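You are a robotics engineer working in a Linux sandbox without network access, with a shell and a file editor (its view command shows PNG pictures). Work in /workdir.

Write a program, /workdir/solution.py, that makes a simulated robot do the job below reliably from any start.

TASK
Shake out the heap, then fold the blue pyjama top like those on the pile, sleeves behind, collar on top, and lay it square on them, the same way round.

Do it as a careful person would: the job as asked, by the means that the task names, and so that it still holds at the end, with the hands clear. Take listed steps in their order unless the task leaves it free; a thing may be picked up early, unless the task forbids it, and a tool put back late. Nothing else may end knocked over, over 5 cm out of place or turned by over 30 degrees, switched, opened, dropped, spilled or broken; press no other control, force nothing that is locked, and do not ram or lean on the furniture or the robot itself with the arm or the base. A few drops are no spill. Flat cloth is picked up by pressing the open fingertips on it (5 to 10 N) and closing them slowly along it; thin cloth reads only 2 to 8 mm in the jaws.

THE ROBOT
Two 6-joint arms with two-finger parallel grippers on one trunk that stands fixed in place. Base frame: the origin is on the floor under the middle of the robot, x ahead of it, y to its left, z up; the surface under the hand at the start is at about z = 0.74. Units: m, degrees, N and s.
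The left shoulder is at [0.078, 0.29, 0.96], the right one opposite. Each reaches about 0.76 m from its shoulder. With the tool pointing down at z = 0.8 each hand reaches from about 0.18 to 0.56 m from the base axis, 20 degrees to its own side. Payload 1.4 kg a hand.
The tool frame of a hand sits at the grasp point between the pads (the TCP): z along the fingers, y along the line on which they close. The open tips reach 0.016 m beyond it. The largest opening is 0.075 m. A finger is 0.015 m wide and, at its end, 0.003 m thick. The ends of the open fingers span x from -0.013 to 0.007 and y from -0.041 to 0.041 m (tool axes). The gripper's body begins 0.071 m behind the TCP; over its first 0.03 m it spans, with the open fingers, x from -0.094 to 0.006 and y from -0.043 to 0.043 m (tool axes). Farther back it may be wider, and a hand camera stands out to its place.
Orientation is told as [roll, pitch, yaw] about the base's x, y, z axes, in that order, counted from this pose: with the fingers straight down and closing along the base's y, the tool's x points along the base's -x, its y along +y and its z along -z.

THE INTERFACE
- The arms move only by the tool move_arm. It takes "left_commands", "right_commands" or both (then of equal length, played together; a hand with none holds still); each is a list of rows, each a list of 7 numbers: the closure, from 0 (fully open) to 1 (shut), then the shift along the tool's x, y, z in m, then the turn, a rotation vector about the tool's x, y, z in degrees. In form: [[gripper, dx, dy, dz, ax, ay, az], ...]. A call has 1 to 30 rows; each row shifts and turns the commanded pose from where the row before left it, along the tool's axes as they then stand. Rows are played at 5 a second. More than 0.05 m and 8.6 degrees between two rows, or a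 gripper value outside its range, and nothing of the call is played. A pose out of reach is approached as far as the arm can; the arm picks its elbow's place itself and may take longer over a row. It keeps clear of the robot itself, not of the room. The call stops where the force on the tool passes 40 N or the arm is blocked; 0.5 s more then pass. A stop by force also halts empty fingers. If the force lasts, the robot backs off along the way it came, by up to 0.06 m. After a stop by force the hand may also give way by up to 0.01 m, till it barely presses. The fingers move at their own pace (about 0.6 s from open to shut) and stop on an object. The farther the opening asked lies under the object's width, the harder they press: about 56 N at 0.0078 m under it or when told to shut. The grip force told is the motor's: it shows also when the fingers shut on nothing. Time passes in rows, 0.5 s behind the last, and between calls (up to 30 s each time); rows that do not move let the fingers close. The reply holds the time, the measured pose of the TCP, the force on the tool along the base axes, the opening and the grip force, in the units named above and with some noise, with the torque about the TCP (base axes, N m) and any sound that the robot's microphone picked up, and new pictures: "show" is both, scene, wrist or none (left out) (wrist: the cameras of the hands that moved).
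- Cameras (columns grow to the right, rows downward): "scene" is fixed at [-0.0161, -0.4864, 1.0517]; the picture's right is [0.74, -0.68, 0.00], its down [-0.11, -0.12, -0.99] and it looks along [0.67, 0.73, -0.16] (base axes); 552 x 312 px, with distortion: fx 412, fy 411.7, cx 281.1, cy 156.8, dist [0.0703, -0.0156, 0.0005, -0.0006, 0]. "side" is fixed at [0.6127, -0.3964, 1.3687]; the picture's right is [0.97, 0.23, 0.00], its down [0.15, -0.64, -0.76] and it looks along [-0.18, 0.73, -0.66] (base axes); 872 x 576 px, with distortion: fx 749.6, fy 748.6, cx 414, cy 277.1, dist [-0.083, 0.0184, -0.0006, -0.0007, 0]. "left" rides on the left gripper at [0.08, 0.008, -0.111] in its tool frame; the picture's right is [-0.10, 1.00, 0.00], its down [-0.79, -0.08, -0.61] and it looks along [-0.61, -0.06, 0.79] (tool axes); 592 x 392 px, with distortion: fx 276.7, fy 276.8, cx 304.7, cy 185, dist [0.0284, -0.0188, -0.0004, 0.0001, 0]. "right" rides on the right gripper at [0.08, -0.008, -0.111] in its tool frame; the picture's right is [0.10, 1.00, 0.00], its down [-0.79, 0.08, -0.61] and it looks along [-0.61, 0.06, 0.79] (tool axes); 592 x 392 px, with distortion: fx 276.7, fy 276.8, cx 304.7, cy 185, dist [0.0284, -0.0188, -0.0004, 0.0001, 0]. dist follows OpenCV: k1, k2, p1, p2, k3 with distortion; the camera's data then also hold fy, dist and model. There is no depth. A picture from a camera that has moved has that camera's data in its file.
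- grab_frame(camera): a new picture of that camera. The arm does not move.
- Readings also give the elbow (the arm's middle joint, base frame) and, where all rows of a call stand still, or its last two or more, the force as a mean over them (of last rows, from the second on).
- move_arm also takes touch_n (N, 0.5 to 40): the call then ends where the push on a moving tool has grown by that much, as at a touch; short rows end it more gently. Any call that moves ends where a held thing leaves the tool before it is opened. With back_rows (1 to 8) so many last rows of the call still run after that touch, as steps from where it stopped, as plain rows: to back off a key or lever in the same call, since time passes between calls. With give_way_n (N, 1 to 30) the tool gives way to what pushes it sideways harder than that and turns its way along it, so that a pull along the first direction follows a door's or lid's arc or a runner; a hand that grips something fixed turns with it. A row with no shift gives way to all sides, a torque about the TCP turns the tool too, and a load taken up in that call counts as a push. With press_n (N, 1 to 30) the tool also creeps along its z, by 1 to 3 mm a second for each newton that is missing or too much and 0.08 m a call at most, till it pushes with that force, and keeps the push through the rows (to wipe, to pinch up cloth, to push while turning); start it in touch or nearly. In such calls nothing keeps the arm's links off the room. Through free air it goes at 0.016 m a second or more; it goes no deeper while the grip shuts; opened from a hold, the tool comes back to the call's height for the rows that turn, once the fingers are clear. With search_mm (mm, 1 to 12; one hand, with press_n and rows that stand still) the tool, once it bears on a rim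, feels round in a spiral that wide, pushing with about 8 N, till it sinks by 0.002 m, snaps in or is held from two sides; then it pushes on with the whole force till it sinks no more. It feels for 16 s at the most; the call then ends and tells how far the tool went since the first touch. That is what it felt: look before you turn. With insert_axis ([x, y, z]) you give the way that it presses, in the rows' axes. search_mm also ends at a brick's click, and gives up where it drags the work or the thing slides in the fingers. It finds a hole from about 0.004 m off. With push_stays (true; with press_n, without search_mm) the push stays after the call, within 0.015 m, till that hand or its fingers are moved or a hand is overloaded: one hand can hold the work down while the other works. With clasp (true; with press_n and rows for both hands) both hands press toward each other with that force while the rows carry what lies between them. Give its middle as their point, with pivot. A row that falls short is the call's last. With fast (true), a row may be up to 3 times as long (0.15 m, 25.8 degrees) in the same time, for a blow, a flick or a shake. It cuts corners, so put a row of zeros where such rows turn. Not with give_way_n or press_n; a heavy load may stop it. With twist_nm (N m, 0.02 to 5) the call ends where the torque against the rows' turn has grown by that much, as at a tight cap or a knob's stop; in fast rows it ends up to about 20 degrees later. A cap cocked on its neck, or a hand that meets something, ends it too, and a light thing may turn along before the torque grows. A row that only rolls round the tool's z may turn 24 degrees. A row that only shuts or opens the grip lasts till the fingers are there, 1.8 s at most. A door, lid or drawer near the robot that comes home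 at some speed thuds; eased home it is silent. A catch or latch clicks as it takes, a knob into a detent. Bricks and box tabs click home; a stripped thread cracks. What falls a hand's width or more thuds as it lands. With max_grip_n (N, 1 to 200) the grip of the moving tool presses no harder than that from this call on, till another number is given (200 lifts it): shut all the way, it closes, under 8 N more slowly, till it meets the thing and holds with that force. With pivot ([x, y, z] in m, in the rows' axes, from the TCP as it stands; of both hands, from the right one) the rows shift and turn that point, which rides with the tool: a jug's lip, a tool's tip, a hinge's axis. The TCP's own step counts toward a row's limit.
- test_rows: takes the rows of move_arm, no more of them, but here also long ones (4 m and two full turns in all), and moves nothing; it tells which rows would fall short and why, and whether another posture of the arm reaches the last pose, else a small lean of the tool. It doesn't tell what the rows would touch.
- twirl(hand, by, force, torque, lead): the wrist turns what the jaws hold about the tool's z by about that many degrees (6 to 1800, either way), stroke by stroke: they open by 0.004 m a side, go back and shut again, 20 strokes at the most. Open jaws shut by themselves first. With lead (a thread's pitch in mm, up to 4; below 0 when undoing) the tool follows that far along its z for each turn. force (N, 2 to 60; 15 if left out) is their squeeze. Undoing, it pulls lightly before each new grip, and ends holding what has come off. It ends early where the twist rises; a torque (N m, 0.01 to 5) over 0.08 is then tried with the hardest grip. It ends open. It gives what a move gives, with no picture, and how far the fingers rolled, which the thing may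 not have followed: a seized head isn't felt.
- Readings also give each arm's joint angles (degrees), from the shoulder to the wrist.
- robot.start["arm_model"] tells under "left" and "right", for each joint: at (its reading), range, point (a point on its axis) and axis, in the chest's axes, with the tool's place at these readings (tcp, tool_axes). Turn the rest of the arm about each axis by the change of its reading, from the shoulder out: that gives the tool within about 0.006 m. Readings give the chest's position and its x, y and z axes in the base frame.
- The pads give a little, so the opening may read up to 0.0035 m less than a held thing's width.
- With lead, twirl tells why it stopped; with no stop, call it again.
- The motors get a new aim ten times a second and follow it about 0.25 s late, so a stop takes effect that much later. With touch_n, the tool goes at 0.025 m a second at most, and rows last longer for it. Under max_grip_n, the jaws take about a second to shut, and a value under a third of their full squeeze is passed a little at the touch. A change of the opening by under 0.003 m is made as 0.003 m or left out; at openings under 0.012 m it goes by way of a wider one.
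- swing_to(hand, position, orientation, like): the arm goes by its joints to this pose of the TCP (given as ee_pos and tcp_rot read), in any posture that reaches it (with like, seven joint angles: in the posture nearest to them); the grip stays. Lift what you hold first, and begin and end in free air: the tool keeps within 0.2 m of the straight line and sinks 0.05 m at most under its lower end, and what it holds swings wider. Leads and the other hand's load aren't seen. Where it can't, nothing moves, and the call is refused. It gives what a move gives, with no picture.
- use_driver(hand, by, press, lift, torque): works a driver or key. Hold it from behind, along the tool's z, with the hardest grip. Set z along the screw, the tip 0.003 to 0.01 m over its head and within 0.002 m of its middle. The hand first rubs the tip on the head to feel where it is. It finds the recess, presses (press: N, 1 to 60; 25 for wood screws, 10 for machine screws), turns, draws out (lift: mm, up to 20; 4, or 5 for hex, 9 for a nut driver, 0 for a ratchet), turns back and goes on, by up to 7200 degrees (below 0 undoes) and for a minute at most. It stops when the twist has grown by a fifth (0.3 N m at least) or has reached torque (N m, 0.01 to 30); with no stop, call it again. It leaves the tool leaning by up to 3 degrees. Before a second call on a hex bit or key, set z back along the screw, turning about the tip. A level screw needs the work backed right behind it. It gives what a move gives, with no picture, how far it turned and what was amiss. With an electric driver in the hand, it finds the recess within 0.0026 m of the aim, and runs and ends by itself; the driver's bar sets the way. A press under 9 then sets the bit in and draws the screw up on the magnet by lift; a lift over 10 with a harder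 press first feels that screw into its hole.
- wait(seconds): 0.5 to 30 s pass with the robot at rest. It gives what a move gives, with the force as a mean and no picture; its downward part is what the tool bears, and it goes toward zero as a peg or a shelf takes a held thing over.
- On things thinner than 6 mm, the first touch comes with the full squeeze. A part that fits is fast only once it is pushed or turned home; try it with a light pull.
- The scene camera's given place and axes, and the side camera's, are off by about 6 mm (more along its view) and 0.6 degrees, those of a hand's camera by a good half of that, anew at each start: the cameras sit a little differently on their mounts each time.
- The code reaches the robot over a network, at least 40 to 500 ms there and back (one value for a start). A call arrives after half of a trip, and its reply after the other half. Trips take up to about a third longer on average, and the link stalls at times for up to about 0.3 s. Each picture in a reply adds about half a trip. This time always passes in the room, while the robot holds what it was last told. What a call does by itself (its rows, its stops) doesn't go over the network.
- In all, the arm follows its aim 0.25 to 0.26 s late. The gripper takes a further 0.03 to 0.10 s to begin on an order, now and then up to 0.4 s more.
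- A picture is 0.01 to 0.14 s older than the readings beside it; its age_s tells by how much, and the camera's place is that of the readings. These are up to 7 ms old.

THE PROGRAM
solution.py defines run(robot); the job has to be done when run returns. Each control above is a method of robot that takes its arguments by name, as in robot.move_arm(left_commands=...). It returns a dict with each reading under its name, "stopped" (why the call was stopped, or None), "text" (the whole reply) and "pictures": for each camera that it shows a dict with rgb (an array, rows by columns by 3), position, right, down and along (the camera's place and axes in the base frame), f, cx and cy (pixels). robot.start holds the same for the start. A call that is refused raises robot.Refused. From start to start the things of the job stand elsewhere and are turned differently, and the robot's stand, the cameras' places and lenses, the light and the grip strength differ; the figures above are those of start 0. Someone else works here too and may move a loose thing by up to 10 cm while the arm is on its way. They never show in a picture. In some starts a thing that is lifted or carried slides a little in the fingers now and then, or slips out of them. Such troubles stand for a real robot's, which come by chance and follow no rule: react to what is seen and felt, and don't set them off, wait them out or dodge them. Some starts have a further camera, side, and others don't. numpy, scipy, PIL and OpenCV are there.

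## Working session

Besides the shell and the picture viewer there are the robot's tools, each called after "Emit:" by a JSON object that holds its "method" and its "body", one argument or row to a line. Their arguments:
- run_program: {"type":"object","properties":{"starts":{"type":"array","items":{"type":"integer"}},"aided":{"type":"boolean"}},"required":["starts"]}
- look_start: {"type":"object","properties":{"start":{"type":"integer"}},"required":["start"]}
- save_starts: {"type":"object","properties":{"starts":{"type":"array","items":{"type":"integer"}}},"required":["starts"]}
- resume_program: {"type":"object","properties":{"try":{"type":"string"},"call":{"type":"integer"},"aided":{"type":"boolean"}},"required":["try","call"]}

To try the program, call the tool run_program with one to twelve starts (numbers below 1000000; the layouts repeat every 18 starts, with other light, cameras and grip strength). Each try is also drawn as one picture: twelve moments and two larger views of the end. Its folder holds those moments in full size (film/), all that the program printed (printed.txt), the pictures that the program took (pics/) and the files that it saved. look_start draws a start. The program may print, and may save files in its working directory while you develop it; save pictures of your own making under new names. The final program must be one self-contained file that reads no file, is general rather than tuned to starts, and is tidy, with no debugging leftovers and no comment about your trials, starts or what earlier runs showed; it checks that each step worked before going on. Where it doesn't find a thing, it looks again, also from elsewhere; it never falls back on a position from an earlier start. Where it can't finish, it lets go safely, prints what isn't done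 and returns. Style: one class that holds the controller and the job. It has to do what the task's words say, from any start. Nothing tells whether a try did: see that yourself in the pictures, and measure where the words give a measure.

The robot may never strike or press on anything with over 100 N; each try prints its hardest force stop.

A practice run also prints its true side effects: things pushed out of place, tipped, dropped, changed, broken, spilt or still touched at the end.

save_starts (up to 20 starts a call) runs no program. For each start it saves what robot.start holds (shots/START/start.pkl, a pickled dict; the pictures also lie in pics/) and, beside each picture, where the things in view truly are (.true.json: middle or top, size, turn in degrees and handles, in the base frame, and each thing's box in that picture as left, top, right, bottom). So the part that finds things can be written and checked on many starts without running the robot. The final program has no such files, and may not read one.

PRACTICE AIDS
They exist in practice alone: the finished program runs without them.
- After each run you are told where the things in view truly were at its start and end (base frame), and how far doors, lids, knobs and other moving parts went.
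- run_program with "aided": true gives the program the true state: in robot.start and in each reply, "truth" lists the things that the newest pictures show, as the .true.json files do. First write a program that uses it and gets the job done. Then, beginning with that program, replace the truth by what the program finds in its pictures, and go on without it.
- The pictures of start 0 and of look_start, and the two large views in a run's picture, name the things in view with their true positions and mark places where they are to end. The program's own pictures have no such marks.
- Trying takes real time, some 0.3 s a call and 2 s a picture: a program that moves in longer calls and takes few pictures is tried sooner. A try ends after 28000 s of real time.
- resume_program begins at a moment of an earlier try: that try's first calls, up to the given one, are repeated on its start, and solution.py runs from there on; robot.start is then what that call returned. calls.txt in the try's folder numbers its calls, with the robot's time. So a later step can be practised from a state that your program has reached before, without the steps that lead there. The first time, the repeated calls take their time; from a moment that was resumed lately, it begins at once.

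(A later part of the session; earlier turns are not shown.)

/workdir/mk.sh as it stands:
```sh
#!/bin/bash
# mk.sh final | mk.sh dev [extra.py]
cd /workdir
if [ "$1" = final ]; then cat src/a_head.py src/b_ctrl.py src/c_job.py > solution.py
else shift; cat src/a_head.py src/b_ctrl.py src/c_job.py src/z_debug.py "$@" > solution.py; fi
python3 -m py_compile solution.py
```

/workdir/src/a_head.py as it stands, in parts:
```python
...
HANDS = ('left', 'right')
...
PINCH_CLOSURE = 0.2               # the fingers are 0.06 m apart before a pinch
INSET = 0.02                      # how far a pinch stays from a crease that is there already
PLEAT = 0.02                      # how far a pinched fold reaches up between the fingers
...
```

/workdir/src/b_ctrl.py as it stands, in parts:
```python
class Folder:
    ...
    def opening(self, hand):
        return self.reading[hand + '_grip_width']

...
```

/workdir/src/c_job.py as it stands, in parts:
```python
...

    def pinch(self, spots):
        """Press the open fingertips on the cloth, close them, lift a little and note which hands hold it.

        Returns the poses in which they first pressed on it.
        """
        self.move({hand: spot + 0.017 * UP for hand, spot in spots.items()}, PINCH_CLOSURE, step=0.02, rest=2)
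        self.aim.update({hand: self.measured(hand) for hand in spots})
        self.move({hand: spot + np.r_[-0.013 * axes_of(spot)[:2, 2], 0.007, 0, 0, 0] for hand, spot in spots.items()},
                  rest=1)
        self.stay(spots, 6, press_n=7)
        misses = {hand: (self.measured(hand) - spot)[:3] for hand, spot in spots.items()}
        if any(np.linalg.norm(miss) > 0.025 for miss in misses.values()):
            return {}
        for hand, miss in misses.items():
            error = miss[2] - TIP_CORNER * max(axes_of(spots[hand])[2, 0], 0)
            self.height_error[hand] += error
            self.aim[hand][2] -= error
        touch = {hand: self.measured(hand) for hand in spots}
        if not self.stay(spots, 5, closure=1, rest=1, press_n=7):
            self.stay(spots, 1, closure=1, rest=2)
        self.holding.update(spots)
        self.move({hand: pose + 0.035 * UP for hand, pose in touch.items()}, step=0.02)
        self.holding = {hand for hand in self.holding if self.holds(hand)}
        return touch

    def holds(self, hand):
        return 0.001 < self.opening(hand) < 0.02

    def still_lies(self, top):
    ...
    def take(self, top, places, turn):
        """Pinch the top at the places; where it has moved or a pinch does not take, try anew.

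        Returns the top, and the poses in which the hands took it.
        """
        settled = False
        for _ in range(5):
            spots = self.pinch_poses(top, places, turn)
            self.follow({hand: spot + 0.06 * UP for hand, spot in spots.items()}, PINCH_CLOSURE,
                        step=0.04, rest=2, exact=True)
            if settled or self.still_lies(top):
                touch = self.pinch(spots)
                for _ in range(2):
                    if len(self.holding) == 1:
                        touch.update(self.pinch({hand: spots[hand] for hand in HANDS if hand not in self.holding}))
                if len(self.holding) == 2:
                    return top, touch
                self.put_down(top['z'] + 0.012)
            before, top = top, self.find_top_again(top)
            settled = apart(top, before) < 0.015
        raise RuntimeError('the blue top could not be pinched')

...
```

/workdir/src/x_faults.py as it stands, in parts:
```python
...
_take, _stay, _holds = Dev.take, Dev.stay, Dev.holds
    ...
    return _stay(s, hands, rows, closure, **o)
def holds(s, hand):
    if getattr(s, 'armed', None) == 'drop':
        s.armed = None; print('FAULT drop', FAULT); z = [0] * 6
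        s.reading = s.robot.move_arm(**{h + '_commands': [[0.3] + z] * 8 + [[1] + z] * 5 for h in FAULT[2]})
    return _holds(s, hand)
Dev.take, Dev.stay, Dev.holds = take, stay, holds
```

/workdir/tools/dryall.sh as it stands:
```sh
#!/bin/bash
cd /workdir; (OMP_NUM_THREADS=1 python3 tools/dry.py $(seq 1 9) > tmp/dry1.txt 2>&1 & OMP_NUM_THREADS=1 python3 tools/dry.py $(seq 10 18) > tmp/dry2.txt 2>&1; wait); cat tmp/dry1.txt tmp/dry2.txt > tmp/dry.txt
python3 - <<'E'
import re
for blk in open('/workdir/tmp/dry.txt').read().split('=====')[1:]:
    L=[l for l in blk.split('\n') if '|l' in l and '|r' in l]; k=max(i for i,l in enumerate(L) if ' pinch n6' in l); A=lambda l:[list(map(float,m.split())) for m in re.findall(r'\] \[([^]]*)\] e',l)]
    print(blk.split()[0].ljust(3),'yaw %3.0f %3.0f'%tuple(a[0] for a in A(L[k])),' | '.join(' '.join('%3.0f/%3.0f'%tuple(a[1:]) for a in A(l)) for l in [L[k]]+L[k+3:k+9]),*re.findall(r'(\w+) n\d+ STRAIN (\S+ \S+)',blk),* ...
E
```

View /workdir/tmp/a.png

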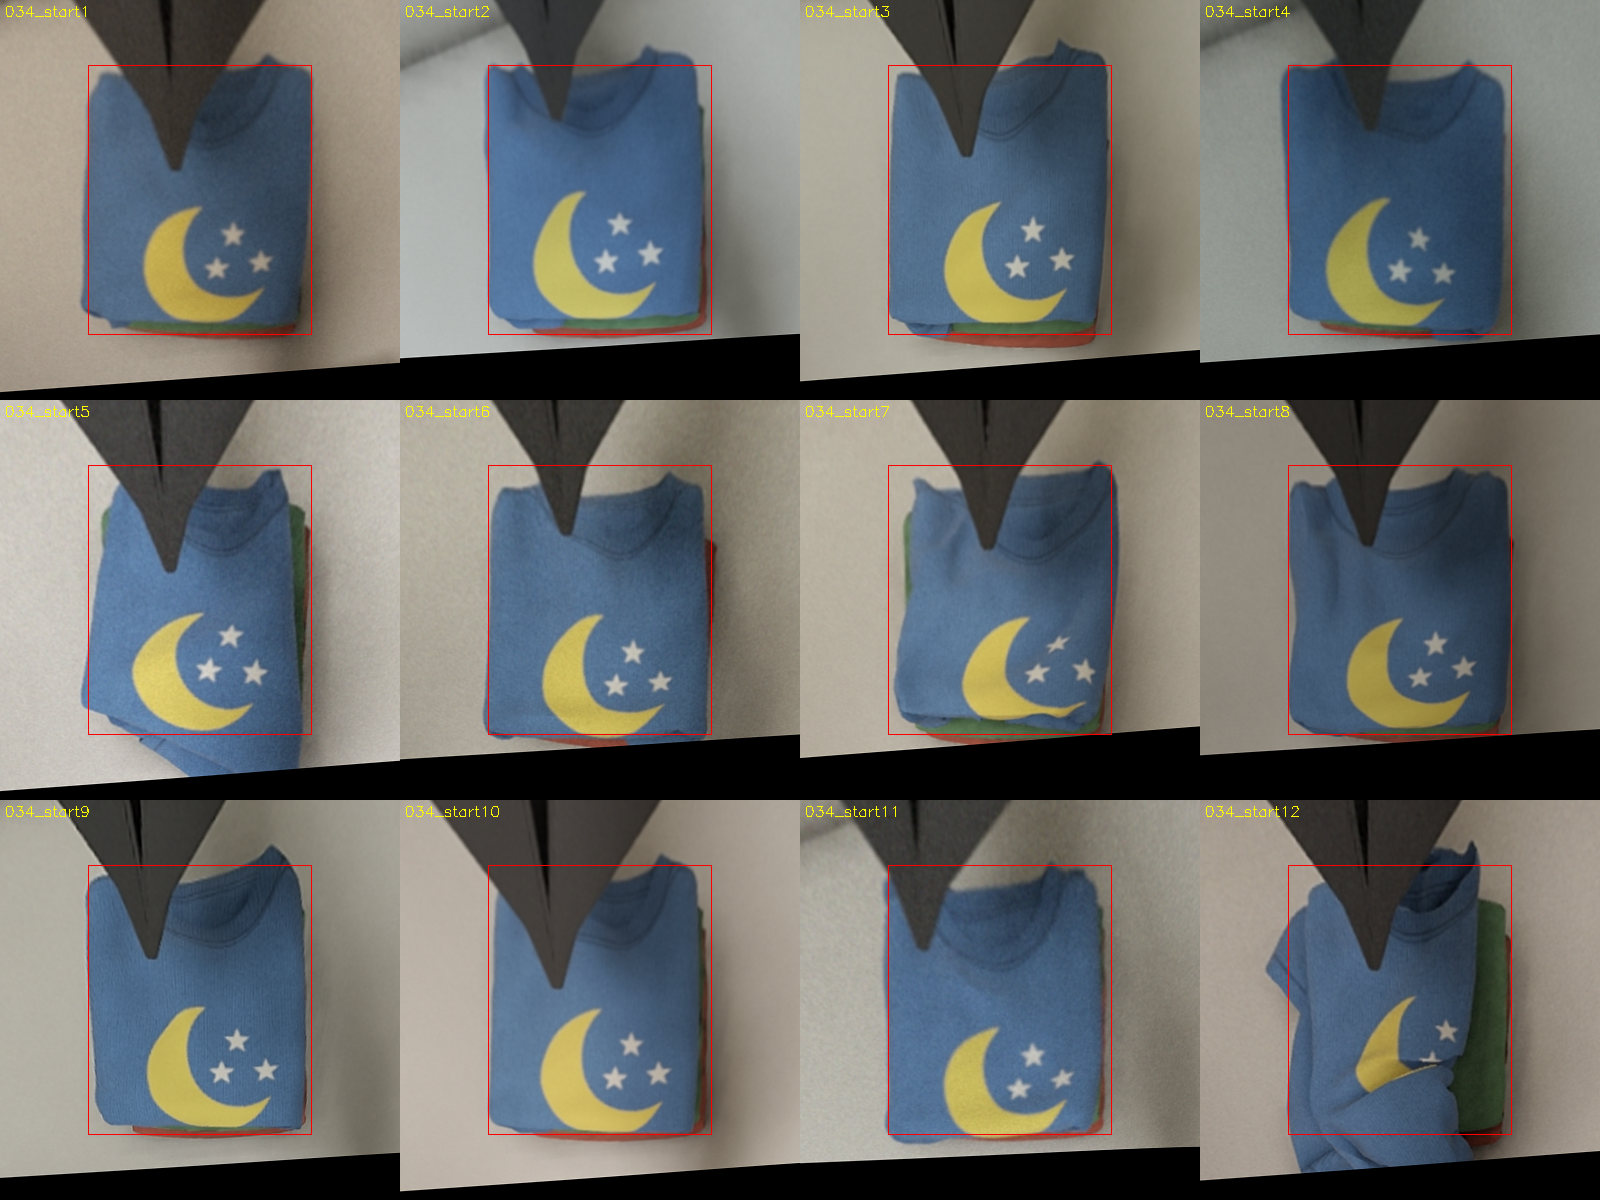

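```bash
cd /workdir && python3 - <<'E'
def sub(path, old, new):
    s = open(path).read(); assert s.count(old) == 1, (path, s.count(old), old); open(path, 'w').write(s.replace(old, new))
c, a, x = 'src/c_job.py', 'src/a_head.py', 'src/x_faults.py'
sub(c, '''    def pinch(self, spots):
        """Press the open fingertips on the cloth, close them, lift a little and note which hands hold it.
''', '''    def pinch(self, spots, layers):
        """Press the open fingertips on the cloth, close them, lift a little and note which hands hold all layers.
''')
sub(c, "if self.holds(hand)}\n", "if self.holds(hand, layers)}\n")
sub(c, '''    def holds(self, hand):
        return 0.001 < self.opening(hand) < 0.02
''', '''    def holds(self, hand, layers=1):
        return layers * THINNEST < self.opening(hand) < 0.02
''')
sub(c, "        settled = False\n", "        settled, layers = False, 2 if top['crease'] > 0 else 1\n")
sub(c, '''                touch = self.pinch(spots)
                for _ in range(2):
                    if len(self.holding) == 1:
                        touch.update(self.pinch({hand: spots[hand] for hand in HANDS if hand not in self.holding}))
''', '''                touch = self.pinch(spots, layers)
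                for _ in range(2):
                    missed = {hand: spots[hand] for hand in HANDS if hand not in self.holding}
                    if len(missed) == 1:
                        touch.update(self.pinch(missed, layers))
''')
sub(a, "INSET = 0.02 ", "THINNEST = 0.0015                 # the least that one layer of cloth reads in a pinch\nINSET = 0.02 ")
sub(x, "def holds(s, hand):", "def holds(s, hand, layers=1):")
sub(x, "return _holds(s, hand)", "return _holds(s, hand, layers)")
sub(x, "[[0.3] + z] * 8 + [[1] + z] * 5", "[[0] + z] * 5 + [[0, 0, 0, -0.02, 0, 0, 0]] + [[0] + z] * 4 + [[1] + z] * 5 + [[1, 0, 0, 0.02, 0, 0, 0]]")
E
awk 'length>120' src/[abc]*.py; ./mk.sh dev && bash tools/dryall.sh | grep -c "yaw"; grep -c "Not done\|Error" tmp/dry.txt; ./mk.sh dev src/x_faults.py
```

```text
18
0
```

Emit:
{"method": "run_program", "body": {
  "starts": [4,5,7,8,9,10,12],
  "aided": true
}}

```text
start 4: the program ran to its end; ended at 273 s after 173 calls; force stops 0; side effects: none; picture: runs/035_start4/film.png
truly, at the start (base frame, m): blue pyjama top middle [0.451, -0.032, 0.742], its own corners (two of the hem, then the upper outer ends) [[0.223, 0.139, 0.742], [0.216, -0.194, 0.742], [0.56, -0.287, 0.743], [0.571, 0.218, 0.743]], the middle of its top edge [0.654, -0.037, 0.742], 100% lying open; folded green pyjama top middle [0.454, -0.495, 0.771], turned -110.0 degrees; folded red pyjama top middle [0.452, -0.489, 0.75], turned -112.0 degrees
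truly, at the end (base frame, m): blue pyjama top middle [0.427, -0.463, 0.791], its own corners (two of the hem, then the upper outer ends) [[0.543, -0.458, 0.783], [0.511, -0.518, 0.783], [0.463, -0.427, 0.783], [0.475, -0.49, 0.786]], the middle of its top edge [0.526, -0.509, 0.791], 29% lying open; folded green pyjama top middle [0.429, -0.474, 0.771], turned -111.0 degrees; folded red pyjama top middle [0.425, -0.472, 0.75], turned -115.0 degrees
real 1971

start 5: the program ran to its end; ended at 215 s after 158 calls; force stops 0; side effects: none; picture: runs/035_start5/film.png
truly, at the start (base frame, m): blue pyjama top middle [0.447, -0.032, 0.742], its own corners (two of the hem, then the upper outer ends) [[0.217, 0.136, 0.742], [0.214, -0.197, 0.742], [0.56, -0.286, 0.743], [0.564, 0.219, 0.743]], the middle of its top edge [0.65, -0.034, 0.742], 100% lying open; folded green pyjama top middle [0.446, -0.448, 0.771], turned -86.0 degrees; folded red pyjama top middle [0.446, -0.443, 0.75], turned -89.0 degrees
truly, at the end (base frame, m): blue pyjama top middle [0.435, -0.435, 0.793], its own corners (two of the hem, then the upper outer ends) [[0.521, -0.406, 0.783], [0.531, -0.44, 0.783], [0.455, -0.375, 0.783], [0.467, -0.458, 0.796]], the middle of its top edge [0.549, -0.431, 0.786], 28% lying open; folded green pyjama top middle [0.44, -0.442, 0.771], turned -84.0 degrees; folded red pyjama top middle [0.447, -0.442, 0.75], turned -87.0 degrees
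real 1737

start 7: the program ran to its end; ended at 239 s after 150 calls; force stops 0; side effects: none; picture: runs/035_start7/film.png
truly, at the start (base frame, m): blue pyjama top middle [0.419, 0.032, 0.742], its own corners (two of the hem, then the upper outer ends) [[0.189, 0.2, 0.742], [0.187, -0.133, 0.742], [0.531, -0.221, 0.743], [0.535, 0.283, 0.743]], the middle of its top edge [0.622, 0.031, 0.742], 100% lying open; folded green pyjama top middle [0.349, -0.405, 0.771], turned -81.0 degrees; folded red pyjama top middle [0.349, -0.396, 0.75], turned -84.0 degrees
truly, at the end (base frame, m): blue pyjama top middle [0.345, -0.409, 0.793], its own corners (two of the hem, then the upper outer ends) [[0.452, -0.363, 0.783], [0.451, -0.411, 0.783], [0.355, -0.36, 0.783], [0.363, -0.42, 0.801]], the middle of its top edge [0.447, -0.392, 0.799], 28% lying open; folded green pyjama top middle [0.356, -0.405, 0.771], turned -82.0 degrees; folded red pyjama top middle [0.36, -0.401, 0.75], turned -85.0 degrees
real 1829

start 8: the program ran to its end; ended at 241 s after 141 calls; force stops 0; side effects: none; picture: runs/035_start8/film.png
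truly, at the start (base frame, m): blue pyjama top middle [0.46, 0.018, 0.742], its own corners (two of the hem, then the upper outer ends) [[0.23, 0.186, 0.742], [0.227, -0.147, 0.742], [0.573, -0.235, 0.743], [0.577, 0.269, 0.743]], the middle of its top edge [0.663, 0.016, 0.742], 100% lying open; folded green pyjama top middle [0.364, -0.424, 0.771], turned -82.0 degrees; folded red pyjama top middle [0.364, -0.416, 0.75], turned -84.0 degrees
truly, at the end (base frame, m): blue pyjama top middle [0.364, -0.422, 0.793], its own corners (two of the hem, then the upper outer ends) [[0.462, -0.364, 0.783], [0.459, -0.407, 0.783], [0.376, -0.355, 0.783], [0.398, -0.439, 0.79]], the middle of its top edge [0.474, -0.407, 0.796], 27% lying open; folded green pyjama top middle [0.377, -0.42, 0.771], turned -77.0 degrees; folded red pyjama top middle [0.381, -0.415, 0.75], turned -80.0 degrees
truly, parts that move: bathroom door lever turns from 0 (shut) to 40 (open) degrees: -0 at the start, -0 to -0 on the way, -0 at the end
real 1846

start 9: the program ran to its end; ended at 234 s after 151 calls; force stops 0; side effects: none; picture: runs/035_start9/film.png
truly, at the start (base frame, m): blue pyjama top middle [0.499, 0.022, 0.742], its own corners (two of the hem, then the upper outer ends) [[0.268, 0.19, 0.742], [0.267, -0.143, 0.742], [0.612, -0.231, 0.743], [0.615, 0.274, 0.743]], the middle of its top edge [0.702, 0.021, 0.742], 100% lying open; folded green pyjama top middle [0.49, -0.398, 0.771], turned -87.0 degrees; folded red pyjama top middle [0.489, -0.394, 0.75], turned -90.0 degrees
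truly, at the end (base frame, m): blue pyjama top middle [0.47, -0.387, 0.792], its own corners (two of the hem, then the upper outer ends) [[0.574, -0.353, 0.783], [0.563, -0.399, 0.786], [0.475, -0.34, 0.783], [0.511, -0.418, 0.789]], the middle of its top edge [0.582, -0.382, 0.788], 29% lying open; folded green pyjama top middle [0.486, -0.392, 0.771], turned -83.0 degrees; folded red pyjama top middle [0.485, -0.383, 0.75], turned -82.0 degrees
real 1883

start 10: the program ran to its end; ended at 217 s after 151 calls; force stops 0; side effects: none; picture: runs/035_start10/film.png
truly, at the start (base frame, m): blue pyjama top middle [0.446, 0.027, 0.742], its own corners (two of the hem, then the upper outer ends) [[0.208, 0.184, 0.742], [0.222, -0.149, 0.742], [0.571, -0.22, 0.743], [0.55, 0.284, 0.743]], the middle of its top edge [0.649, 0.035, 0.742], 100% lying open; folded green pyjama top middle [0.413, -0.403, 0.771], turned -92.0 degrees; folded red pyjama top middle [0.411, -0.402, 0.75], turned -94.0 degrees
truly, at the end (base frame, m): blue pyjama top middle [0.406, -0.386, 0.792], its own corners (two of the hem, then the upper outer ends) [[0.501, -0.345, 0.783], [0.51, -0.412, 0.783], [0.462, -0.344, 0.782], [0.421, -0.427, 0.795]], the middle of its top edge [0.511, -0.376, 0.787], 27% lying open; folded green pyjama top middle [0.411, -0.397, 0.771], turned -93.0 degrees; folded red pyjama top middle [0.41, -0.401, 0.75], turned -93.0 degrees
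real 1773

start 12: the program ran to its end; ended at 259 s after 136 calls; force stops 0; side effects: none; picture: runs/035_start12/film.png
truly, at the start (base frame, m): blue pyjama top middle [0.411, 0.009, 0.742], its own corners (two of the hem, then the upper outer ends) [[0.187, 0.185, 0.742], [0.173, -0.148, 0.742], [0.515, -0.248, 0.743], [0.536, 0.256, 0.743]], the middle of its top edge [0.614, 0.0, 0.742], 100% lying open; folded green pyjama top middle [0.338, -0.496, 0.771], turned -100.0 degrees; folded red pyjama top middle [0.337, -0.497, 0.75], turned -102.0 degrees
truly, at the end (base frame, m): blue pyjama top middle [0.318, -0.484, 0.795], its own corners (two of the hem, then the upper outer ends) [[0.409, -0.503, 0.788], [0.395, -0.494, 0.79], [0.363, -0.408, 0.783], [0.339, -0.525, 0.801]], the middle of its top edge [0.428, -0.537, 0.786], 26% lying open; folded green pyjama top middle [0.337, -0.488, 0.771], turned -104.0 degrees; folded red pyjama top middle [0.33, -0.492, 0.75], turned -107.0 degrees
real 1753
```

```bash
cd /workdir; python3 tools/top.py '035*' laid; for s in 4 5 7 8 9 10 12; do echo "== $s"; grep "FAULT\|NEAT\|still_lies\|STOP\| pinch n[23] " runs/035_start$s/log.txt | sed -E 's/\[[^]]*\] \[[^]]*\] e\[[^]]*\]//g' | cut -c1-110; done
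```

```text
== 4
VARIANT {'FAULT': ('air', 1, ['left'])}
   still_lies True apart 4 turn -0.3 agrees 0.91
#5 39s pinch n3 |l  F1 w60.0 |r  F1 w59.7
#9 56s pinch n2 |l  F-1 w4.0 |r  F-2 w4.7
   still_lies True apart 12 turn 0.1 agrees 0.59
#26 116s pinch n3 |l  F1 w60.2 |r  F1 w60.0
FAULT air ('air', 1, ['left'])
#33 138s pinch n2 |l  F-2 w2.3 |r  F-3 w4.9
#38 158s pinch n2 |l  F-3 w4.9
  NEAT True [-0.001 -0.     0.006  0.023] -1.3 {'left': np.float64(-0.00021315916173025862), 'right': np.float
== 5
VARIANT {'FAULT': ('air', 1, ['right'])}
   still_lies True apart 4 turn -0.4 agrees 0.95
#5 39s pinch n3 |l  F1 w60.2 |r  F2 w59.8
#9 51s pinch n2 |l  F-2 w4.3 |r  F-2 w3.6
   still_lies True apart 15 turn -0.5 agrees 0.75
#26 107s pinch n3 |l  F2 w60.2 |r  F-2 w59.5
FAULT air ('air', 1, ['right'])
#33 119s pinch n2 |l  F-1 w3.8 |r  F-1 w0.0
#37 129s pinch n5 |r  F2 w9.8 T-0.02 STOP stopped in row 4 (right hand): the held thing left the tool; the com
#39 133s pinch n2 |r  F-2 w5.8
  NEAT True [-0.002  0.001  0.009  0.014] -0.6 {'left': np.float64(-0.00269070597478438), 'right': np.float64(
== 7
VARIANT {'FAULT': ('drop', 0, ['left'])}
   still_lies True apart 4 turn 0.1 agrees 0.98
#5 37s pinch n3 |l  F2 w60.1 |r  F1 w59.7
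#9 54s pinch n2 |l  F-2 w3.5 |r  F-2 w4.7
FAULT drop ('drop', 0, ['left'])
#14 74s pinch n2 |l  F-2 w4.3
   still_lies False apart 19 turn 0.4 agrees 0.61
#34 143s pinch n3 |l  F2 w60.1 |r  F2 w59.7
#38 156s pinch n3 |l  F-1 w6.6 |r  F-2 w4.7
  NEAT True [-0.001 -0.016 -0.001  0.01 ] -0.8 {'left': np.float64(0.0005390092002159896), 'right': np.float64
== 8
VARIANT {'FAULT': ('drop', 0, ['right'])}
   still_lies True apart 3 turn 0.2 agrees 0.99
#5 40s pinch n3 |l  F1 w60.0 |r  F2 w60.2
#9 57s pinch n2 |l  F-2 w4.4 |r  F-3 w3.8
FAULT drop ('drop', 0, ['right'])
#14 74s pinch n2 |r  F-2 w4.2
   still_lies True apart 11 turn -0.0 agrees 0.72
#31 135s pinch n3 |l  F1 w60.2 |r  F1 w60.2
#35 152s pinch n2 |l  F-3 w6.2 |r  F-1 w6.2
  NEAT True [-0.007 -0.007 -0.004  0.006] -2.6 {'left': np.float64(0.00220571589338292), 'right': np.float64(-
== 9
VARIANT {'FAULT': ('drop', 1, ['left'])}
   still_lies True apart 3 turn -0.2 agrees 0.92
#5 40s pinch n3 |l  F2 w60.0 |r  F2 w60.0
#9 53s pinch n2 |l  F-1 w4.4 |r  F-1 w3.6
   still_lies True apart 5 turn -0.0 agrees 0.72
#26 113s pinch n3 |l  F2 w60.0 |r  F2 w60.4
#30 130s pinch n2 |l  F-2 w4.7 |r  F-2 w6.3
FAULT drop ('drop', 1, ['left'])
#35 153s pinch n2 |l  F-1 w6.5
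  NEAT True [-0.014 -0.004 -0.009  0.021] -3.8 {'left': np.float64(-0.0011842605663443528), 'right': np.float6
== 10
VARIANT {'FAULT': ('drop', 1, ['right'])}
   still_lies True apart 3 turn -0.1 agrees 0.95
#5 38s pinch n3 |l  F1 w60.0 |r  F1 w60.2
#9 54s pinch n2 |l  F-2 w4.2 |r  F-2 w3.8
   still_lies True apart 9 turn 0.4 agrees 0.71
#26 108s pinch n3 |l  F2 w60.0 |r  F2 w60.0
#30 120s pinch n2 |l  F-2 w6.0 |r  F-2 w5.2
FAULT drop ('drop', 1, ['right'])
#31 126s pinch n2 |r  F1 w60.0
#35 141s pinch n2 |r  F-2 w7.6
  NEAT True [-0.007  0.007  0.003  0.017] 3.8 {'left': np.float64(0.0006248666992791918), 'right': np.float64(
== 12
VARIANT {'FAULT': ('air', 1, ['left', 'right'])}
   still_lies True apart 4 turn -0.5 agrees 0.99
#5 43s pinch n3 |l  F2 w60.3 |r  F2 w60.0
#9 60s pinch n2 |l  F-1 w4.5 |r  F-2 w4.2
   still_lies True apart 5 turn 0.5 agrees 0.87
#28 141s pinch n3 |l  F2 w60.0 |r  F2 w60.3
FAULT air ('air', 1, ['left', 'right'])
#35 155s pinch n2 |l  F-2 w4.5 |r  F-1 w3.9
  NEAT True [-0.012 -0.003  0.005 -0.003] -0.9 {'left': np.float64(-0.0005760252732406324), 'right': np.float6
```

View /workdir/tmp/a.png

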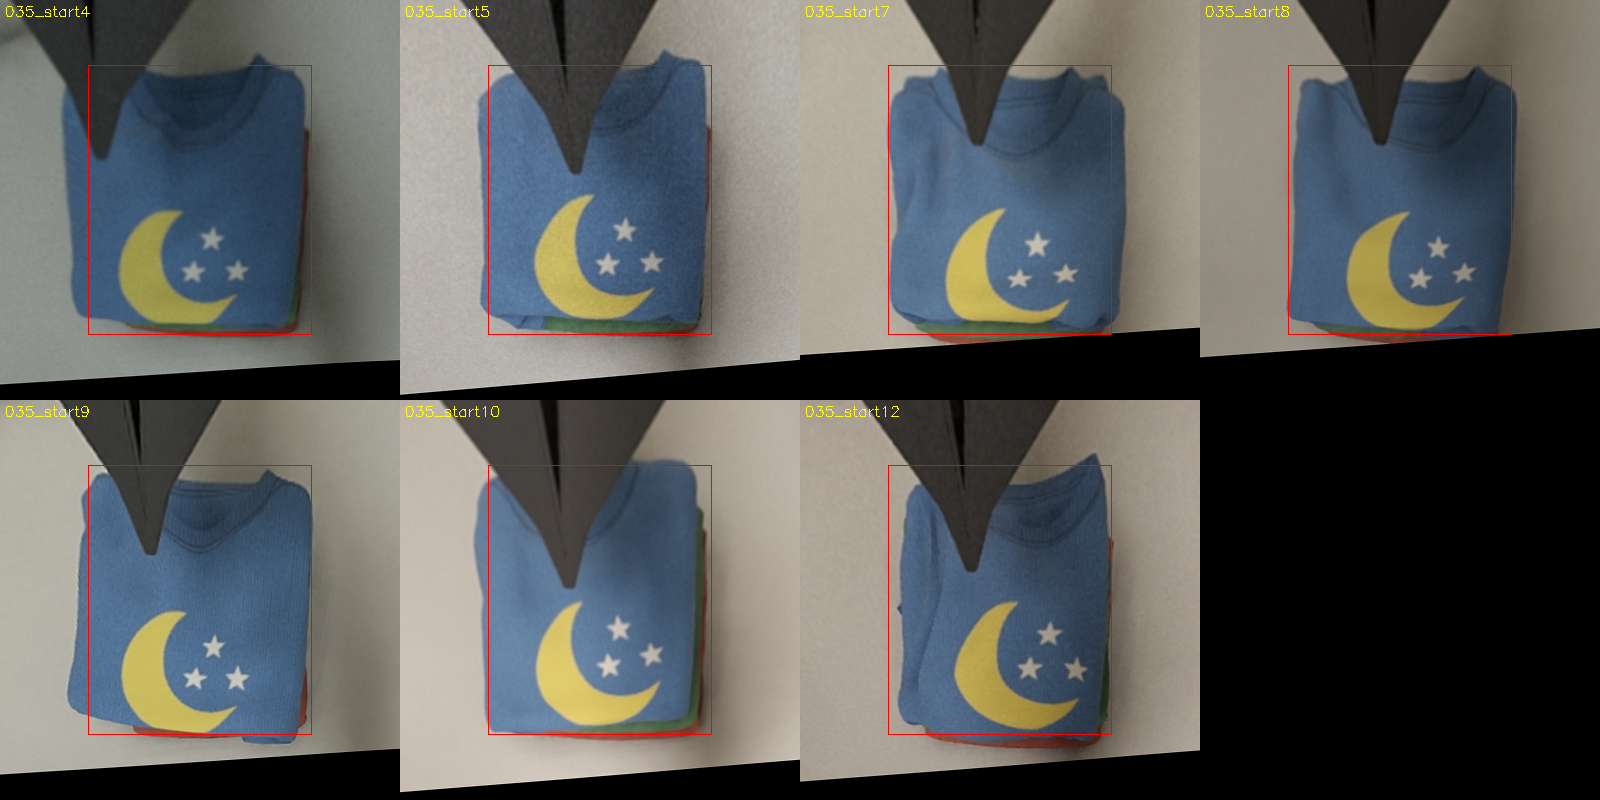

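```bash
cd /workdir && ./mk.sh final && mkdir -p old12 && cp src/*.py old12/ && cp solution.py old12/solution_final.py && wc -l solution.py && awk 'length>120' solution.py; grep -n "open(\|truth\|pickle\|imwrite\|DEV\|print(" solution.py; python3 - <<'E'
import ast,re
src=open('/workdir/solution.py').read(); t=ast.parse(src)
names=[n.name for n in ast.walk(t) if isinstance(n,ast.FunctionDef)]+[x.id for n in t.body if isinstance(n,ast.Assign) for x in ast.walk(n.targets[0]) if isinstance(x,ast.Name)]
print('unused:',[n for n in names if len(re.findall(r'\b'+n+r'\b',src))<2])
E
python3 -m pyflakes solution.py 2>&1 | head; sed -n '/def pinch_poses/,/sliding the pile$/p' solution.py; tail -32 solution.py
```

```text
899 solution.py
886:        print('Done: the blue top lies folded on the pile.')
891:        print(f"Not done: {'; '.join(sorted(self.undone))} ({problem}).")
unused: ['run', '__init__']
python3.13: No module named pyflakes
    def pinch_poses(self, top, places, turn):
        """Poses at the places on the top, with level fingertips and within the arms' limits."""
        wanted = {}
        for hand, (u, v, tilt) in places.items():
            u = max(u, top['crease'] + top['crease_slant'] * v + INSET)
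            wanted[hand] = np.r_[point_on(top, u, v), top['z'], top['heading'] + turn, tilt, 0]
        tracks = self.eased({hand: np.array([pose + 0.04 * UP, pose]) for hand, pose in wanted.items()},
                            (1.2, 0.2, 100), before=wanted)
        return {hand: track[-1] for hand, track in tracks.items()}

    def pinch(self, spots, layers):
        """Press the open fingertips on the cloth, close them, lift a little and note which hands hold all layers.

        Returns the poses in which they first pressed on it.
        """
        self.move({hand: spot + 0.017 * UP for hand, spot in spots.items()}, PINCH_CLOSURE, step=0.02, rest=2)
        self.aim.update({hand: self.measured(hand) for hand in spots})
        self.move({hand: spot + np.r_[-0.013 * axes_of(spot)[:2, 2], 0.007, 0, 0, 0] for hand, spot in spots.items()},
                  rest=1)
        self.stay(spots, 6, press_n=7)
        misses = {hand: (self.measured(hand) - spot)[:3] for hand, spot in spots.items()}
        if any(np.linalg.norm(miss) > 0.025 for miss in misses.values()):
            return {}
        for hand, miss in misses.items():
            error = miss[2] - TIP_CORNER * max(axes_of(spots[hand])[2, 0], 0)
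            self.height_error[hand] += error
            self.aim[hand][2] -= error
        touch = {hand: self.measured(hand) for hand in spots}
        if not self.stay(spots, 5, closure=1, rest=1, press_n=7):
            self.stay(spots, 1, closure=1, rest=2)
        self.holding.update(spots)
        self.move({hand: pose + 0.035 * UP for hand, pose in touch.items()}, step=0.02)
        self.holding = {hand for hand in self.holding if self.holds(hand, layers)}
        return touch

    def holds(self, hand, layers=1):
        return layers * THINNEST < self.opening(hand) < 0.02

    def still_lies(self, top):
        """Whether the hand cameras show the top where it was found."""
        now = self.fit(self.snap(), 'blue', top, {})
        return now['agrees'] > 0.5 and apart(now, top) < 0.015

    def take(self, top, places, turn):
        """Pinch the top at the places; where it has moved or a pinch does not take, try anew.

        Returns the top, and the poses in which the hands took it.
        """
        settled, layers = False, 2 if top['crease'] > 0 else 1
        for _ in range(5):
            spots = self.pinch_poses(top, places, turn)
            self.follow({hand: spot + 0.06 * UP for hand, spot in spots.items()}, PINCH_CLOSURE,
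                        step=0.04, rest=2, exact=True)
            if settled or self.still_lies(top):
                touch = self.pinch(spots, layers)
                for _ in range(2):
                    missed = {hand: spots[hand] for hand in HANDS if hand not in self.holding}
                    if len(missed) == 1:
                        touch.update(self.pinch(missed, layers))
                if len(self.holding) == 2:
                    return top, touch
                self.put_down(top['z'] + 0.012)
            before, top = top, self.find_top_again(top)
            settled = apart(top, before) < 0.015
        raise RuntimeError('the blue top could not be pinched')

    @staticmethod
    def spanned(span, middle, height, direction, tilts, leans, turn=0):
        """Poses for both hands, a span apart along the direction, and turned against it by so much."""
        return {hand: np.r_[middle + side * span / 2 * unit(direction), height, direction + turn, tilt, lean]
                for (hand, side), tilt, lean in zip(SIDES.items(), tilts, leans)}

    def carry(self, *keys, **options):
        """Take the top through these pairs of poses."""
        self.follow({hand: [key[hand] for key in keys] for hand in HANDS}, **{'step': 0.025, **options})
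        if not all(self.holds(hand) for hand in HANDS):
            raise RuntimeError('the blue top slipped from a hand')
        if any(np.linalg.norm((self.measured(hand) - keys[-1][hand])[:3]) > 0.06 for hand in HANDS):
            raise RuntimeError('the hands were stopped while they carried the blue top')

    def trim(self):
        """Take the arms' sag out of the aims that follow."""
        for hand in HANDS:
            self.aim[hand][:3] = self.measured(hand)[:3]

    def release(self, outward):
        """Open, and draw the fingers off outward so that the pleats fall flat."""
        self.holding.clear()
        self.stay(HANDS, 1, closure=0.45, rest=2)
        self.follow({hand: [self.aim[hand] + np.r_[0.03 * outward, height, 0, 0, 0] for height in (0.03, 0.11)]
                     for hand in HANDS}, step=0.02)

    def put_down(self, height):
        """Lower whatever is still held to that height, and take the hands off it."""
        if self.holding:
            self.follow({hand: np.r_[aim[:2], min(aim[2], height), aim[3:]]
                         for hand, aim in self.aim.items() if hand in self.holding})
        self.release(np.zeros(2))

    # ------------------------------------------------------------ sliding the pile
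        edges = np.percentile(cloth_coordinates(self.pile, top['edges']), (1, 99), axis=1)
        wanted = [[self.pile['crease'], -HALF_WIDTH], [LENGTH, HALF_WIDTH]]
        return abs(edges - wanted).max() < NEAT and abs(top['heading'] - self.pile['heading']) < 10

    def do_job(self):
        top, views = self.find_open_top([self.view(hand, self.robot.start['pictures'][hand]) for hand in HANDS])
        self.find_pile(middle_of(top) - [0, 0.4], 0, views)
        self.right_wall = rim_of(self.pile)[:, 1].min() - 0.07
        top = self.shake_and_fold_across(top)
        home = self.find_pile(middle_of(self.pile), self.pile['heading'])
        self.bring_pile_in_reach()
        self.fold_sides_onto_pile(self.find_halved_top(top))
        top = self.pat_flat()
        if self.lies_neatly(top):
            self.undone.discard(STACKING)
        self.put_pile_back(home, top)
        if self.undone:
            raise RuntimeError("the blue top's edges do not match the pile's")
        print('Done: the blue top lies folded on the pile.')

    def give_up(self, problem):
        if self.holding:
            self.put_down(PILE_TOP + 0.04)
        print(f"Not done: {'; '.join(sorted(self.undone))} ({problem}).")


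def run(robot):
    folder = Folder(robot)
    try:
        folder.do_job()
    except (RuntimeError, robot.Refused) as problem:
        folder.give_up(problem)
```

Emit:
{"method": "run_program", "body": {
  "starts": [234,235,236,237,238,239,240,241,242,243,244,245]
}}

```text
start 234: the program ran to its end; ended at 185 s after 88 calls; force stops 0; side effects: none; picture: runs/036_start234/film.png
truly, at the start (base frame, m): blue pyjama top middle [0.513, 0.102, 0.742], its own corners (two of the hem, then the upper outer ends) [[0.283, 0.27, 0.742], [0.28, -0.063, 0.742], [0.626, -0.151, 0.743], [0.63, 0.353, 0.743]], the middle of its top edge [0.716, 0.1, 0.742], 100% lying open; folded green pyjama top middle [0.441, -0.406, 0.771], turned -83.0 degrees; folded red pyjama top middle [0.441, -0.399, 0.75], turned -86.0 degrees
truly, at the end (base frame, m): blue pyjama top middle [0.445, -0.394, 0.793], its own corners (two of the hem, then the upper outer ends) [[0.534, -0.346, 0.783], [0.543, -0.378, 0.783], [0.469, -0.32, 0.783], [0.473, -0.428, 0.798]], the middle of its top edge [0.55, -0.368, 0.789], 27% lying open; folded green pyjama top middle [0.448, -0.397, 0.771], turned -76.0 degrees; folded red pyjama top middle [0.448, -0.393, 0.75], turned -78.0 degrees
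truly, parts that move: bathroom door lever turns from 0 (shut) to 40 (open) degrees: -0 at the start, -0 to -0 on the way, -0 at the end
Done: the blue top lies folded on the pile.

start 235: the program ran to its end; ended at 188 s after 85 calls; force stops 0; side effects: none; picture: runs/036_start235/film.png
truly, at the start (base frame, m): blue pyjama top middle [0.414, -0.014, 0.742], its own corners (two of the hem, then the upper outer ends) [[0.175, 0.141, 0.742], [0.191, -0.191, 0.742], [0.541, -0.26, 0.743], [0.516, 0.244, 0.742]], the middle of its top edge [0.617, -0.004, 0.742], 100% lying open; folded green pyjama top middle [0.366, -0.41, 0.771], turned -111.0 degrees; folded red pyjama top middle [0.364, -0.403, 0.75], turned -114.0 degrees
truly, at the end (base frame, m): blue pyjama top middle [0.351, -0.397, 0.792], its own corners (two of the hem, then the upper outer ends) [[0.453, -0.414, 0.783], [0.433, -0.454, 0.791], [0.393, -0.348, 0.783], [0.369, -0.447, 0.797]], the middle of its top edge [0.453, -0.448, 0.787], 28% lying open; folded green pyjama top middle [0.362, -0.405, 0.771], turned -113.0 degrees; folded red pyjama top middle [0.358, -0.403, 0.75], turned -116.0 degrees
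truly, parts that move: bathroom door lever turns from 0 (shut) to 40 (open) degrees: -0 at the start, -0 to -0 on the way, -0 at the end
Done: the blue top lies folded on the pile.

start 236: the program ran to its end; ended at 191 s after 85 calls; force stops 0; side effects: none; picture: runs/036_start236/film.png
truly, at the start (base frame, m): blue pyjama top middle [0.463, 0.007, 0.742], its own corners (two of the hem, then the upper outer ends) [[0.238, 0.182, 0.742], [0.225, -0.151, 0.742], [0.568, -0.25, 0.743], [0.588, 0.254, 0.743]], the middle of its top edge [0.666, -0.001, 0.742], 100% lying open; folded green pyjama top middle [0.511, -0.429, 0.771], turned -82.0 degrees; folded red pyjama top middle [0.511, -0.42, 0.75], turned -84.0 degrees
truly, at the end (base frame, m): blue pyjama top middle [0.505, -0.41, 0.793], its own corners (two of the hem, then the upper outer ends) [[0.593, -0.353, 0.783], [0.611, -0.402, 0.792], [0.539, -0.336, 0.783], [0.531, -0.447, 0.791]], the middle of its top edge [0.609, -0.377, 0.794], 27% lying open; folded green pyjama top middle [0.507, -0.413, 0.771], turned -77.0 degrees; folded red pyjama top middle [0.505, -0.41, 0.75], turned -75.0 degrees
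Done: the blue top lies folded on the pile.

start 237: the program ran to its end; ended at 235 s after 85 calls; force stops 0; side effects: none; picture: runs/036_start237/film.png
truly, at the start (base frame, m): blue pyjama top middle [0.418, 0.044, 0.742], its own corners (two of the hem, then the upper outer ends) [[0.191, 0.216, 0.742], [0.182, -0.117, 0.742], [0.526, -0.212, 0.743], [0.539, 0.293, 0.743]], the middle of its top edge [0.621, 0.038, 0.742], 100% lying open; folded green pyjama top middle [0.365, -0.395, 0.771], turned -97.0 degrees; folded red pyjama top middle [0.363, -0.398, 0.75], turned -100.0 degrees
truly, at the end (base frame, m): blue pyjama top middle [0.355, -0.382, 0.794], its own corners (two of the hem, then the upper outer ends) [[0.457, -0.372, 0.783], [0.45, -0.405, 0.791], [0.398, -0.321, 0.783], [0.388, -0.414, 0.803]], the middle of its top edge [0.465, -0.412, 0.794], 27% lying open; folded green pyjama top middle [0.365, -0.391, 0.771], turned -99.0 degrees; folded red pyjama top middle [0.36, -0.4, 0.75], turned -101.0 degrees
Done: the blue top lies folded on the pile.

start 238: the program ran to its end; ended at 190 s after 85 calls; force stops 0; side effects: none; picture: runs/036_start238/film.png
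truly, at the start (base frame, m): blue pyjama top middle [0.451, -0.032, 0.742], its own corners (two of the hem, then the upper outer ends) [[0.223, 0.139, 0.742], [0.216, -0.194, 0.742], [0.56, -0.287, 0.743], [0.571, 0.218, 0.743]], the middle of its top edge [0.654, -0.037, 0.742], 100% lying open; folded green pyjama top middle [0.454, -0.495, 0.771], turned -110.0 degrees; folded red pyjama top middle [0.452, -0.489, 0.75], turned -112.0 degrees
truly, at the end (base frame, m): blue pyjama top middle [0.436, -0.469, 0.793], its own corners (two of the hem, then the upper outer ends) [[0.54, -0.477, 0.783], [0.533, -0.514, 0.783], [0.483, -0.421, 0.783], [0.453, -0.493, 0.795]], the middle of its top edge [0.536, -0.514, 0.798], 28% lying open; folded green pyjama top middle [0.44, -0.481, 0.771], turned -113.0 degrees; folded red pyjama top middle [0.435, -0.48, 0.75], turned -113.0 degrees
Done: the blue top lies folded on the pile.

start 239: the program ran to its end; ended at 209 s after 85 calls; force stops 0; side effects: none; picture: runs/036_start239/film.png
truly, at the start (base frame, m): blue pyjama top middle [0.447, -0.032, 0.742], its own corners (two of the hem, then the upper outer ends) [[0.217, 0.136, 0.742], [0.214, -0.197, 0.742], [0.56, -0.286, 0.743], [0.564, 0.219, 0.743]], the middle of its top edge [0.65, -0.034, 0.742], 100% lying open; folded green pyjama top middle [0.446, -0.448, 0.771], turned -86.0 degrees; folded red pyjama top middle [0.446, -0.443, 0.75], turned -89.0 degrees
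truly, at the end (base frame, m): blue pyjama top middle [0.423, -0.437, 0.793], its own corners (two of the hem, then the upper outer ends) [[0.527, -0.421, 0.783], [0.505, -0.459, 0.783], [0.446, -0.376, 0.783], [0.446, -0.464, 0.797]], the middle of its top edge [0.535, -0.449, 0.787], 27% lying open; folded green pyjama top middle [0.43, -0.445, 0.771], turned -89.0 degrees; folded red pyjama top middle [0.433, -0.447, 0.75], turned -91.0 degrees
Done: the blue top lies folded on the pile.

start 240: the program ran to its end; ended at 176 s after 85 calls; force stops 0; side effects: none; picture: runs/036_start240/film.png
truly, at the start (base frame, m): blue pyjama top middle [0.409, 0.086, 0.742], its own corners (two of the hem, then the upper outer ends) [[0.17, 0.242, 0.742], [0.186, -0.091, 0.742], [0.536, -0.161, 0.743], [0.512, 0.344, 0.743]], the middle of its top edge [0.612, 0.096, 0.742], 100% lying open; folded green pyjama top middle [0.333, -0.392, 0.771], turned -86.0 degrees; folded red pyjama top middle [0.333, -0.386, 0.75], turned -89.0 degrees
truly, at the end (base frame, m): blue pyjama top middle [0.334, -0.382, 0.793], its own corners (two of the hem, then the upper outer ends) [[0.427, -0.342, 0.783], [0.428, -0.366, 0.783], [0.342, -0.314, 0.783], [0.364, -0.409, 0.793]], the middle of its top edge [0.45, -0.378, 0.789], 28% lying open; folded green pyjama top middle [0.345, -0.386, 0.771], turned -83.0 degrees; folded red pyjama top middle [0.347, -0.385, 0.75], turned -88.0 degrees
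truly, parts that move: bathroom door lever turns from 0 (shut) to 40 (open) degrees: -0 at the start, -0 to -0 on the way, -0 at the end
Done: the blue top lies folded on the pile.

start 241: the program ran to its end; ended at 200 s after 85 calls; force stops 0; side effects: none; picture: runs/036_start241/film.png
truly, at the start (base frame, m): blue pyjama top middle [0.419, 0.032, 0.742], its own corners (two of the hem, then the upper outer ends) [[0.189, 0.2, 0.742], [0.187, -0.133, 0.742], [0.531, -0.221, 0.743], [0.535, 0.283, 0.743]], the middle of its top edge [0.622, 0.031, 0.742], 100% lying open; folded green pyjama top middle [0.349, -0.405, 0.771], turned -81.0 degrees; folded red pyjama top middle [0.349, -0.396, 0.75], turned -84.0 degrees
truly, at the end (base frame, m): blue pyjama top middle [0.351, -0.4, 0.793], its own corners (two of the hem, then the upper outer ends) [[0.445, -0.337, 0.783], [0.433, -0.382, 0.783], [0.358, -0.344, 0.783], [0.376, -0.424, 0.796]], the middle of its top edge [0.461, -0.38, 0.787], 28% lying open; folded green pyjama top middle [0.361, -0.396, 0.771], turned -78.0 degrees; folded red pyjama top middle [0.364, -0.392, 0.75], turned -82.0 degrees
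Done: the blue top lies folded on the pile.

start 242: the program ran to its end; ended at 228 s after 85 calls; force stops 0; side effects: none; picture: runs/036_start242/film.png
truly, at the start (base frame, m): blue pyjama top middle [0.46, 0.018, 0.742], its own corners (two of the hem, then the upper outer ends) [[0.23, 0.186, 0.742], [0.227, -0.147, 0.742], [0.573, -0.235, 0.743], [0.577, 0.269, 0.743]], the middle of its top edge [0.663, 0.016, 0.742], 100% lying open; folded green pyjama top middle [0.364, -0.424, 0.771], turned -82.0 degrees; folded red pyjama top middle [0.364, -0.416, 0.75], turned -84.0 degrees
truly, at the end (base frame, m): blue pyjama top middle [0.369, -0.419, 0.793], its own corners (two of the hem, then the upper outer ends) [[0.462, -0.361, 0.783], [0.472, -0.447, 0.787], [0.39, -0.353, 0.783], [0.396, -0.451, 0.799]], the middle of its top edge [0.478, -0.402, 0.786], 28% lying open; folded green pyjama top middle [0.374, -0.419, 0.771], turned -78.0 degrees; folded red pyjama top middle [0.379, -0.415, 0.75], turned -83.0 degrees
truly, parts that move: bathroom door lever turns from 0 (shut) to 40 (open) degrees: -0 at the start, -0 to -0 on the way, -0 at the end
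Done: the blue top lies folded on the pile.

start 243: the program ran to its end; ended at 191 s after 85 calls; force stops 0; side effects: none; picture: runs/036_start243/film.png
truly, at the start (base frame, m): blue pyjama top middle [0.499, 0.022, 0.742], its own corners (two of the hem, then the upper outer ends) [[0.269, 0.19, 0.742], [0.267, -0.143, 0.742], [0.612, -0.231, 0.743], [0.615, 0.273, 0.743]], the middle of its top edge [0.702, 0.021, 0.742], 100% lying open; folded green pyjama top middle [0.489, -0.398, 0.771], turned -88.0 degrees; folded red pyjama top middle [0.488, -0.394, 0.75], turned -90.0 degrees
truly, at the end (base frame, m): blue pyjama top middle [0.478, -0.387, 0.793], its own corners (two of the hem, then the upper outer ends) [[0.577, -0.351, 0.783], [0.568, -0.378, 0.783], [0.494, -0.321, 0.783], [0.49, -0.379, 0.793]], the middle of its top edge [0.593, -0.38, 0.791], 27% lying open; folded green pyjama top middle [0.487, -0.387, 0.771], turned -84.0 degrees; folded red pyjama top middle [0.487, -0.382, 0.75], turned -83.0 degrees
Done: the blue top lies folded on the pile.

start 244: the program ran to its end; ended at 179 s after 85 calls; force stops 0; side effects: none; picture: runs/036_start244/film.png
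truly, at the start (base frame, m): blue pyjama top middle [0.446, 0.027, 0.742], its own corners (two of the hem, then the upper outer ends) [[0.208, 0.184, 0.742], [0.222, -0.149, 0.742], [0.571, -0.22, 0.743], [0.55, 0.284, 0.743]], the middle of its top edge [0.649, 0.035, 0.742], 100% lying open; folded green pyjama top middle [0.413, -0.403, 0.771], turned -92.0 degrees; folded red pyjama top middle [0.411, -0.402, 0.75], turned -94.0 degrees
truly, at the end (base frame, m): blue pyjama top middle [0.418, -0.391, 0.793], its own corners (two of the hem, then the upper outer ends) [[0.507, -0.357, 0.783], [0.541, -0.403, 0.781], [0.455, -0.321, 0.783], [0.436, -0.423, 0.795]], the middle of its top edge [0.527, -0.393, 0.795], 26% lying open; folded green pyjama top middle [0.415, -0.395, 0.771], turned -88.0 degrees; folded red pyjama top middle [0.415, -0.397, 0.75], turned -89.0 degrees
Done: the blue top lies folded on the pile.

start 245: the program ran to its end; ended at 225 s after 88 calls; force stops 0; side effects: none; picture: runs/036_start245/film.png
truly, at the start (base frame, m): blue pyjama top middle [0.506, 0.033, 0.742], its own corners (two of the hem, then the upper outer ends) [[0.271, 0.194, 0.742], [0.278, -0.139, 0.742], [0.627, -0.216, 0.743], [0.613, 0.287, 0.741]], the middle of its top edge [0.709, 0.038, 0.742], 100% lying open; folded green pyjama top middle [0.513, -0.404, 0.771], turned -100.0 degrees; folded red pyjama top middle [0.511, -0.405, 0.75], turned -103.0 degrees
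truly, at the end (base frame, m): blue pyjama top middle [0.495, -0.393, 0.792], its own corners (two of the hem, then the upper outer ends) [[0.601, -0.36, 0.783], [0.597, -0.402, 0.791], [0.529, -0.324, 0.783], [0.51, -0.421, 0.803]], the middle of its top edge [0.606, -0.405, 0.8], 27% lying open; folded green pyjama top middle [0.505, -0.395, 0.771], turned -95.0 degrees; folded red pyjama top middle [0.502, -0.401, 0.75], turned -95.0 degrees
Done: the blue top lies folded on the pile.
```

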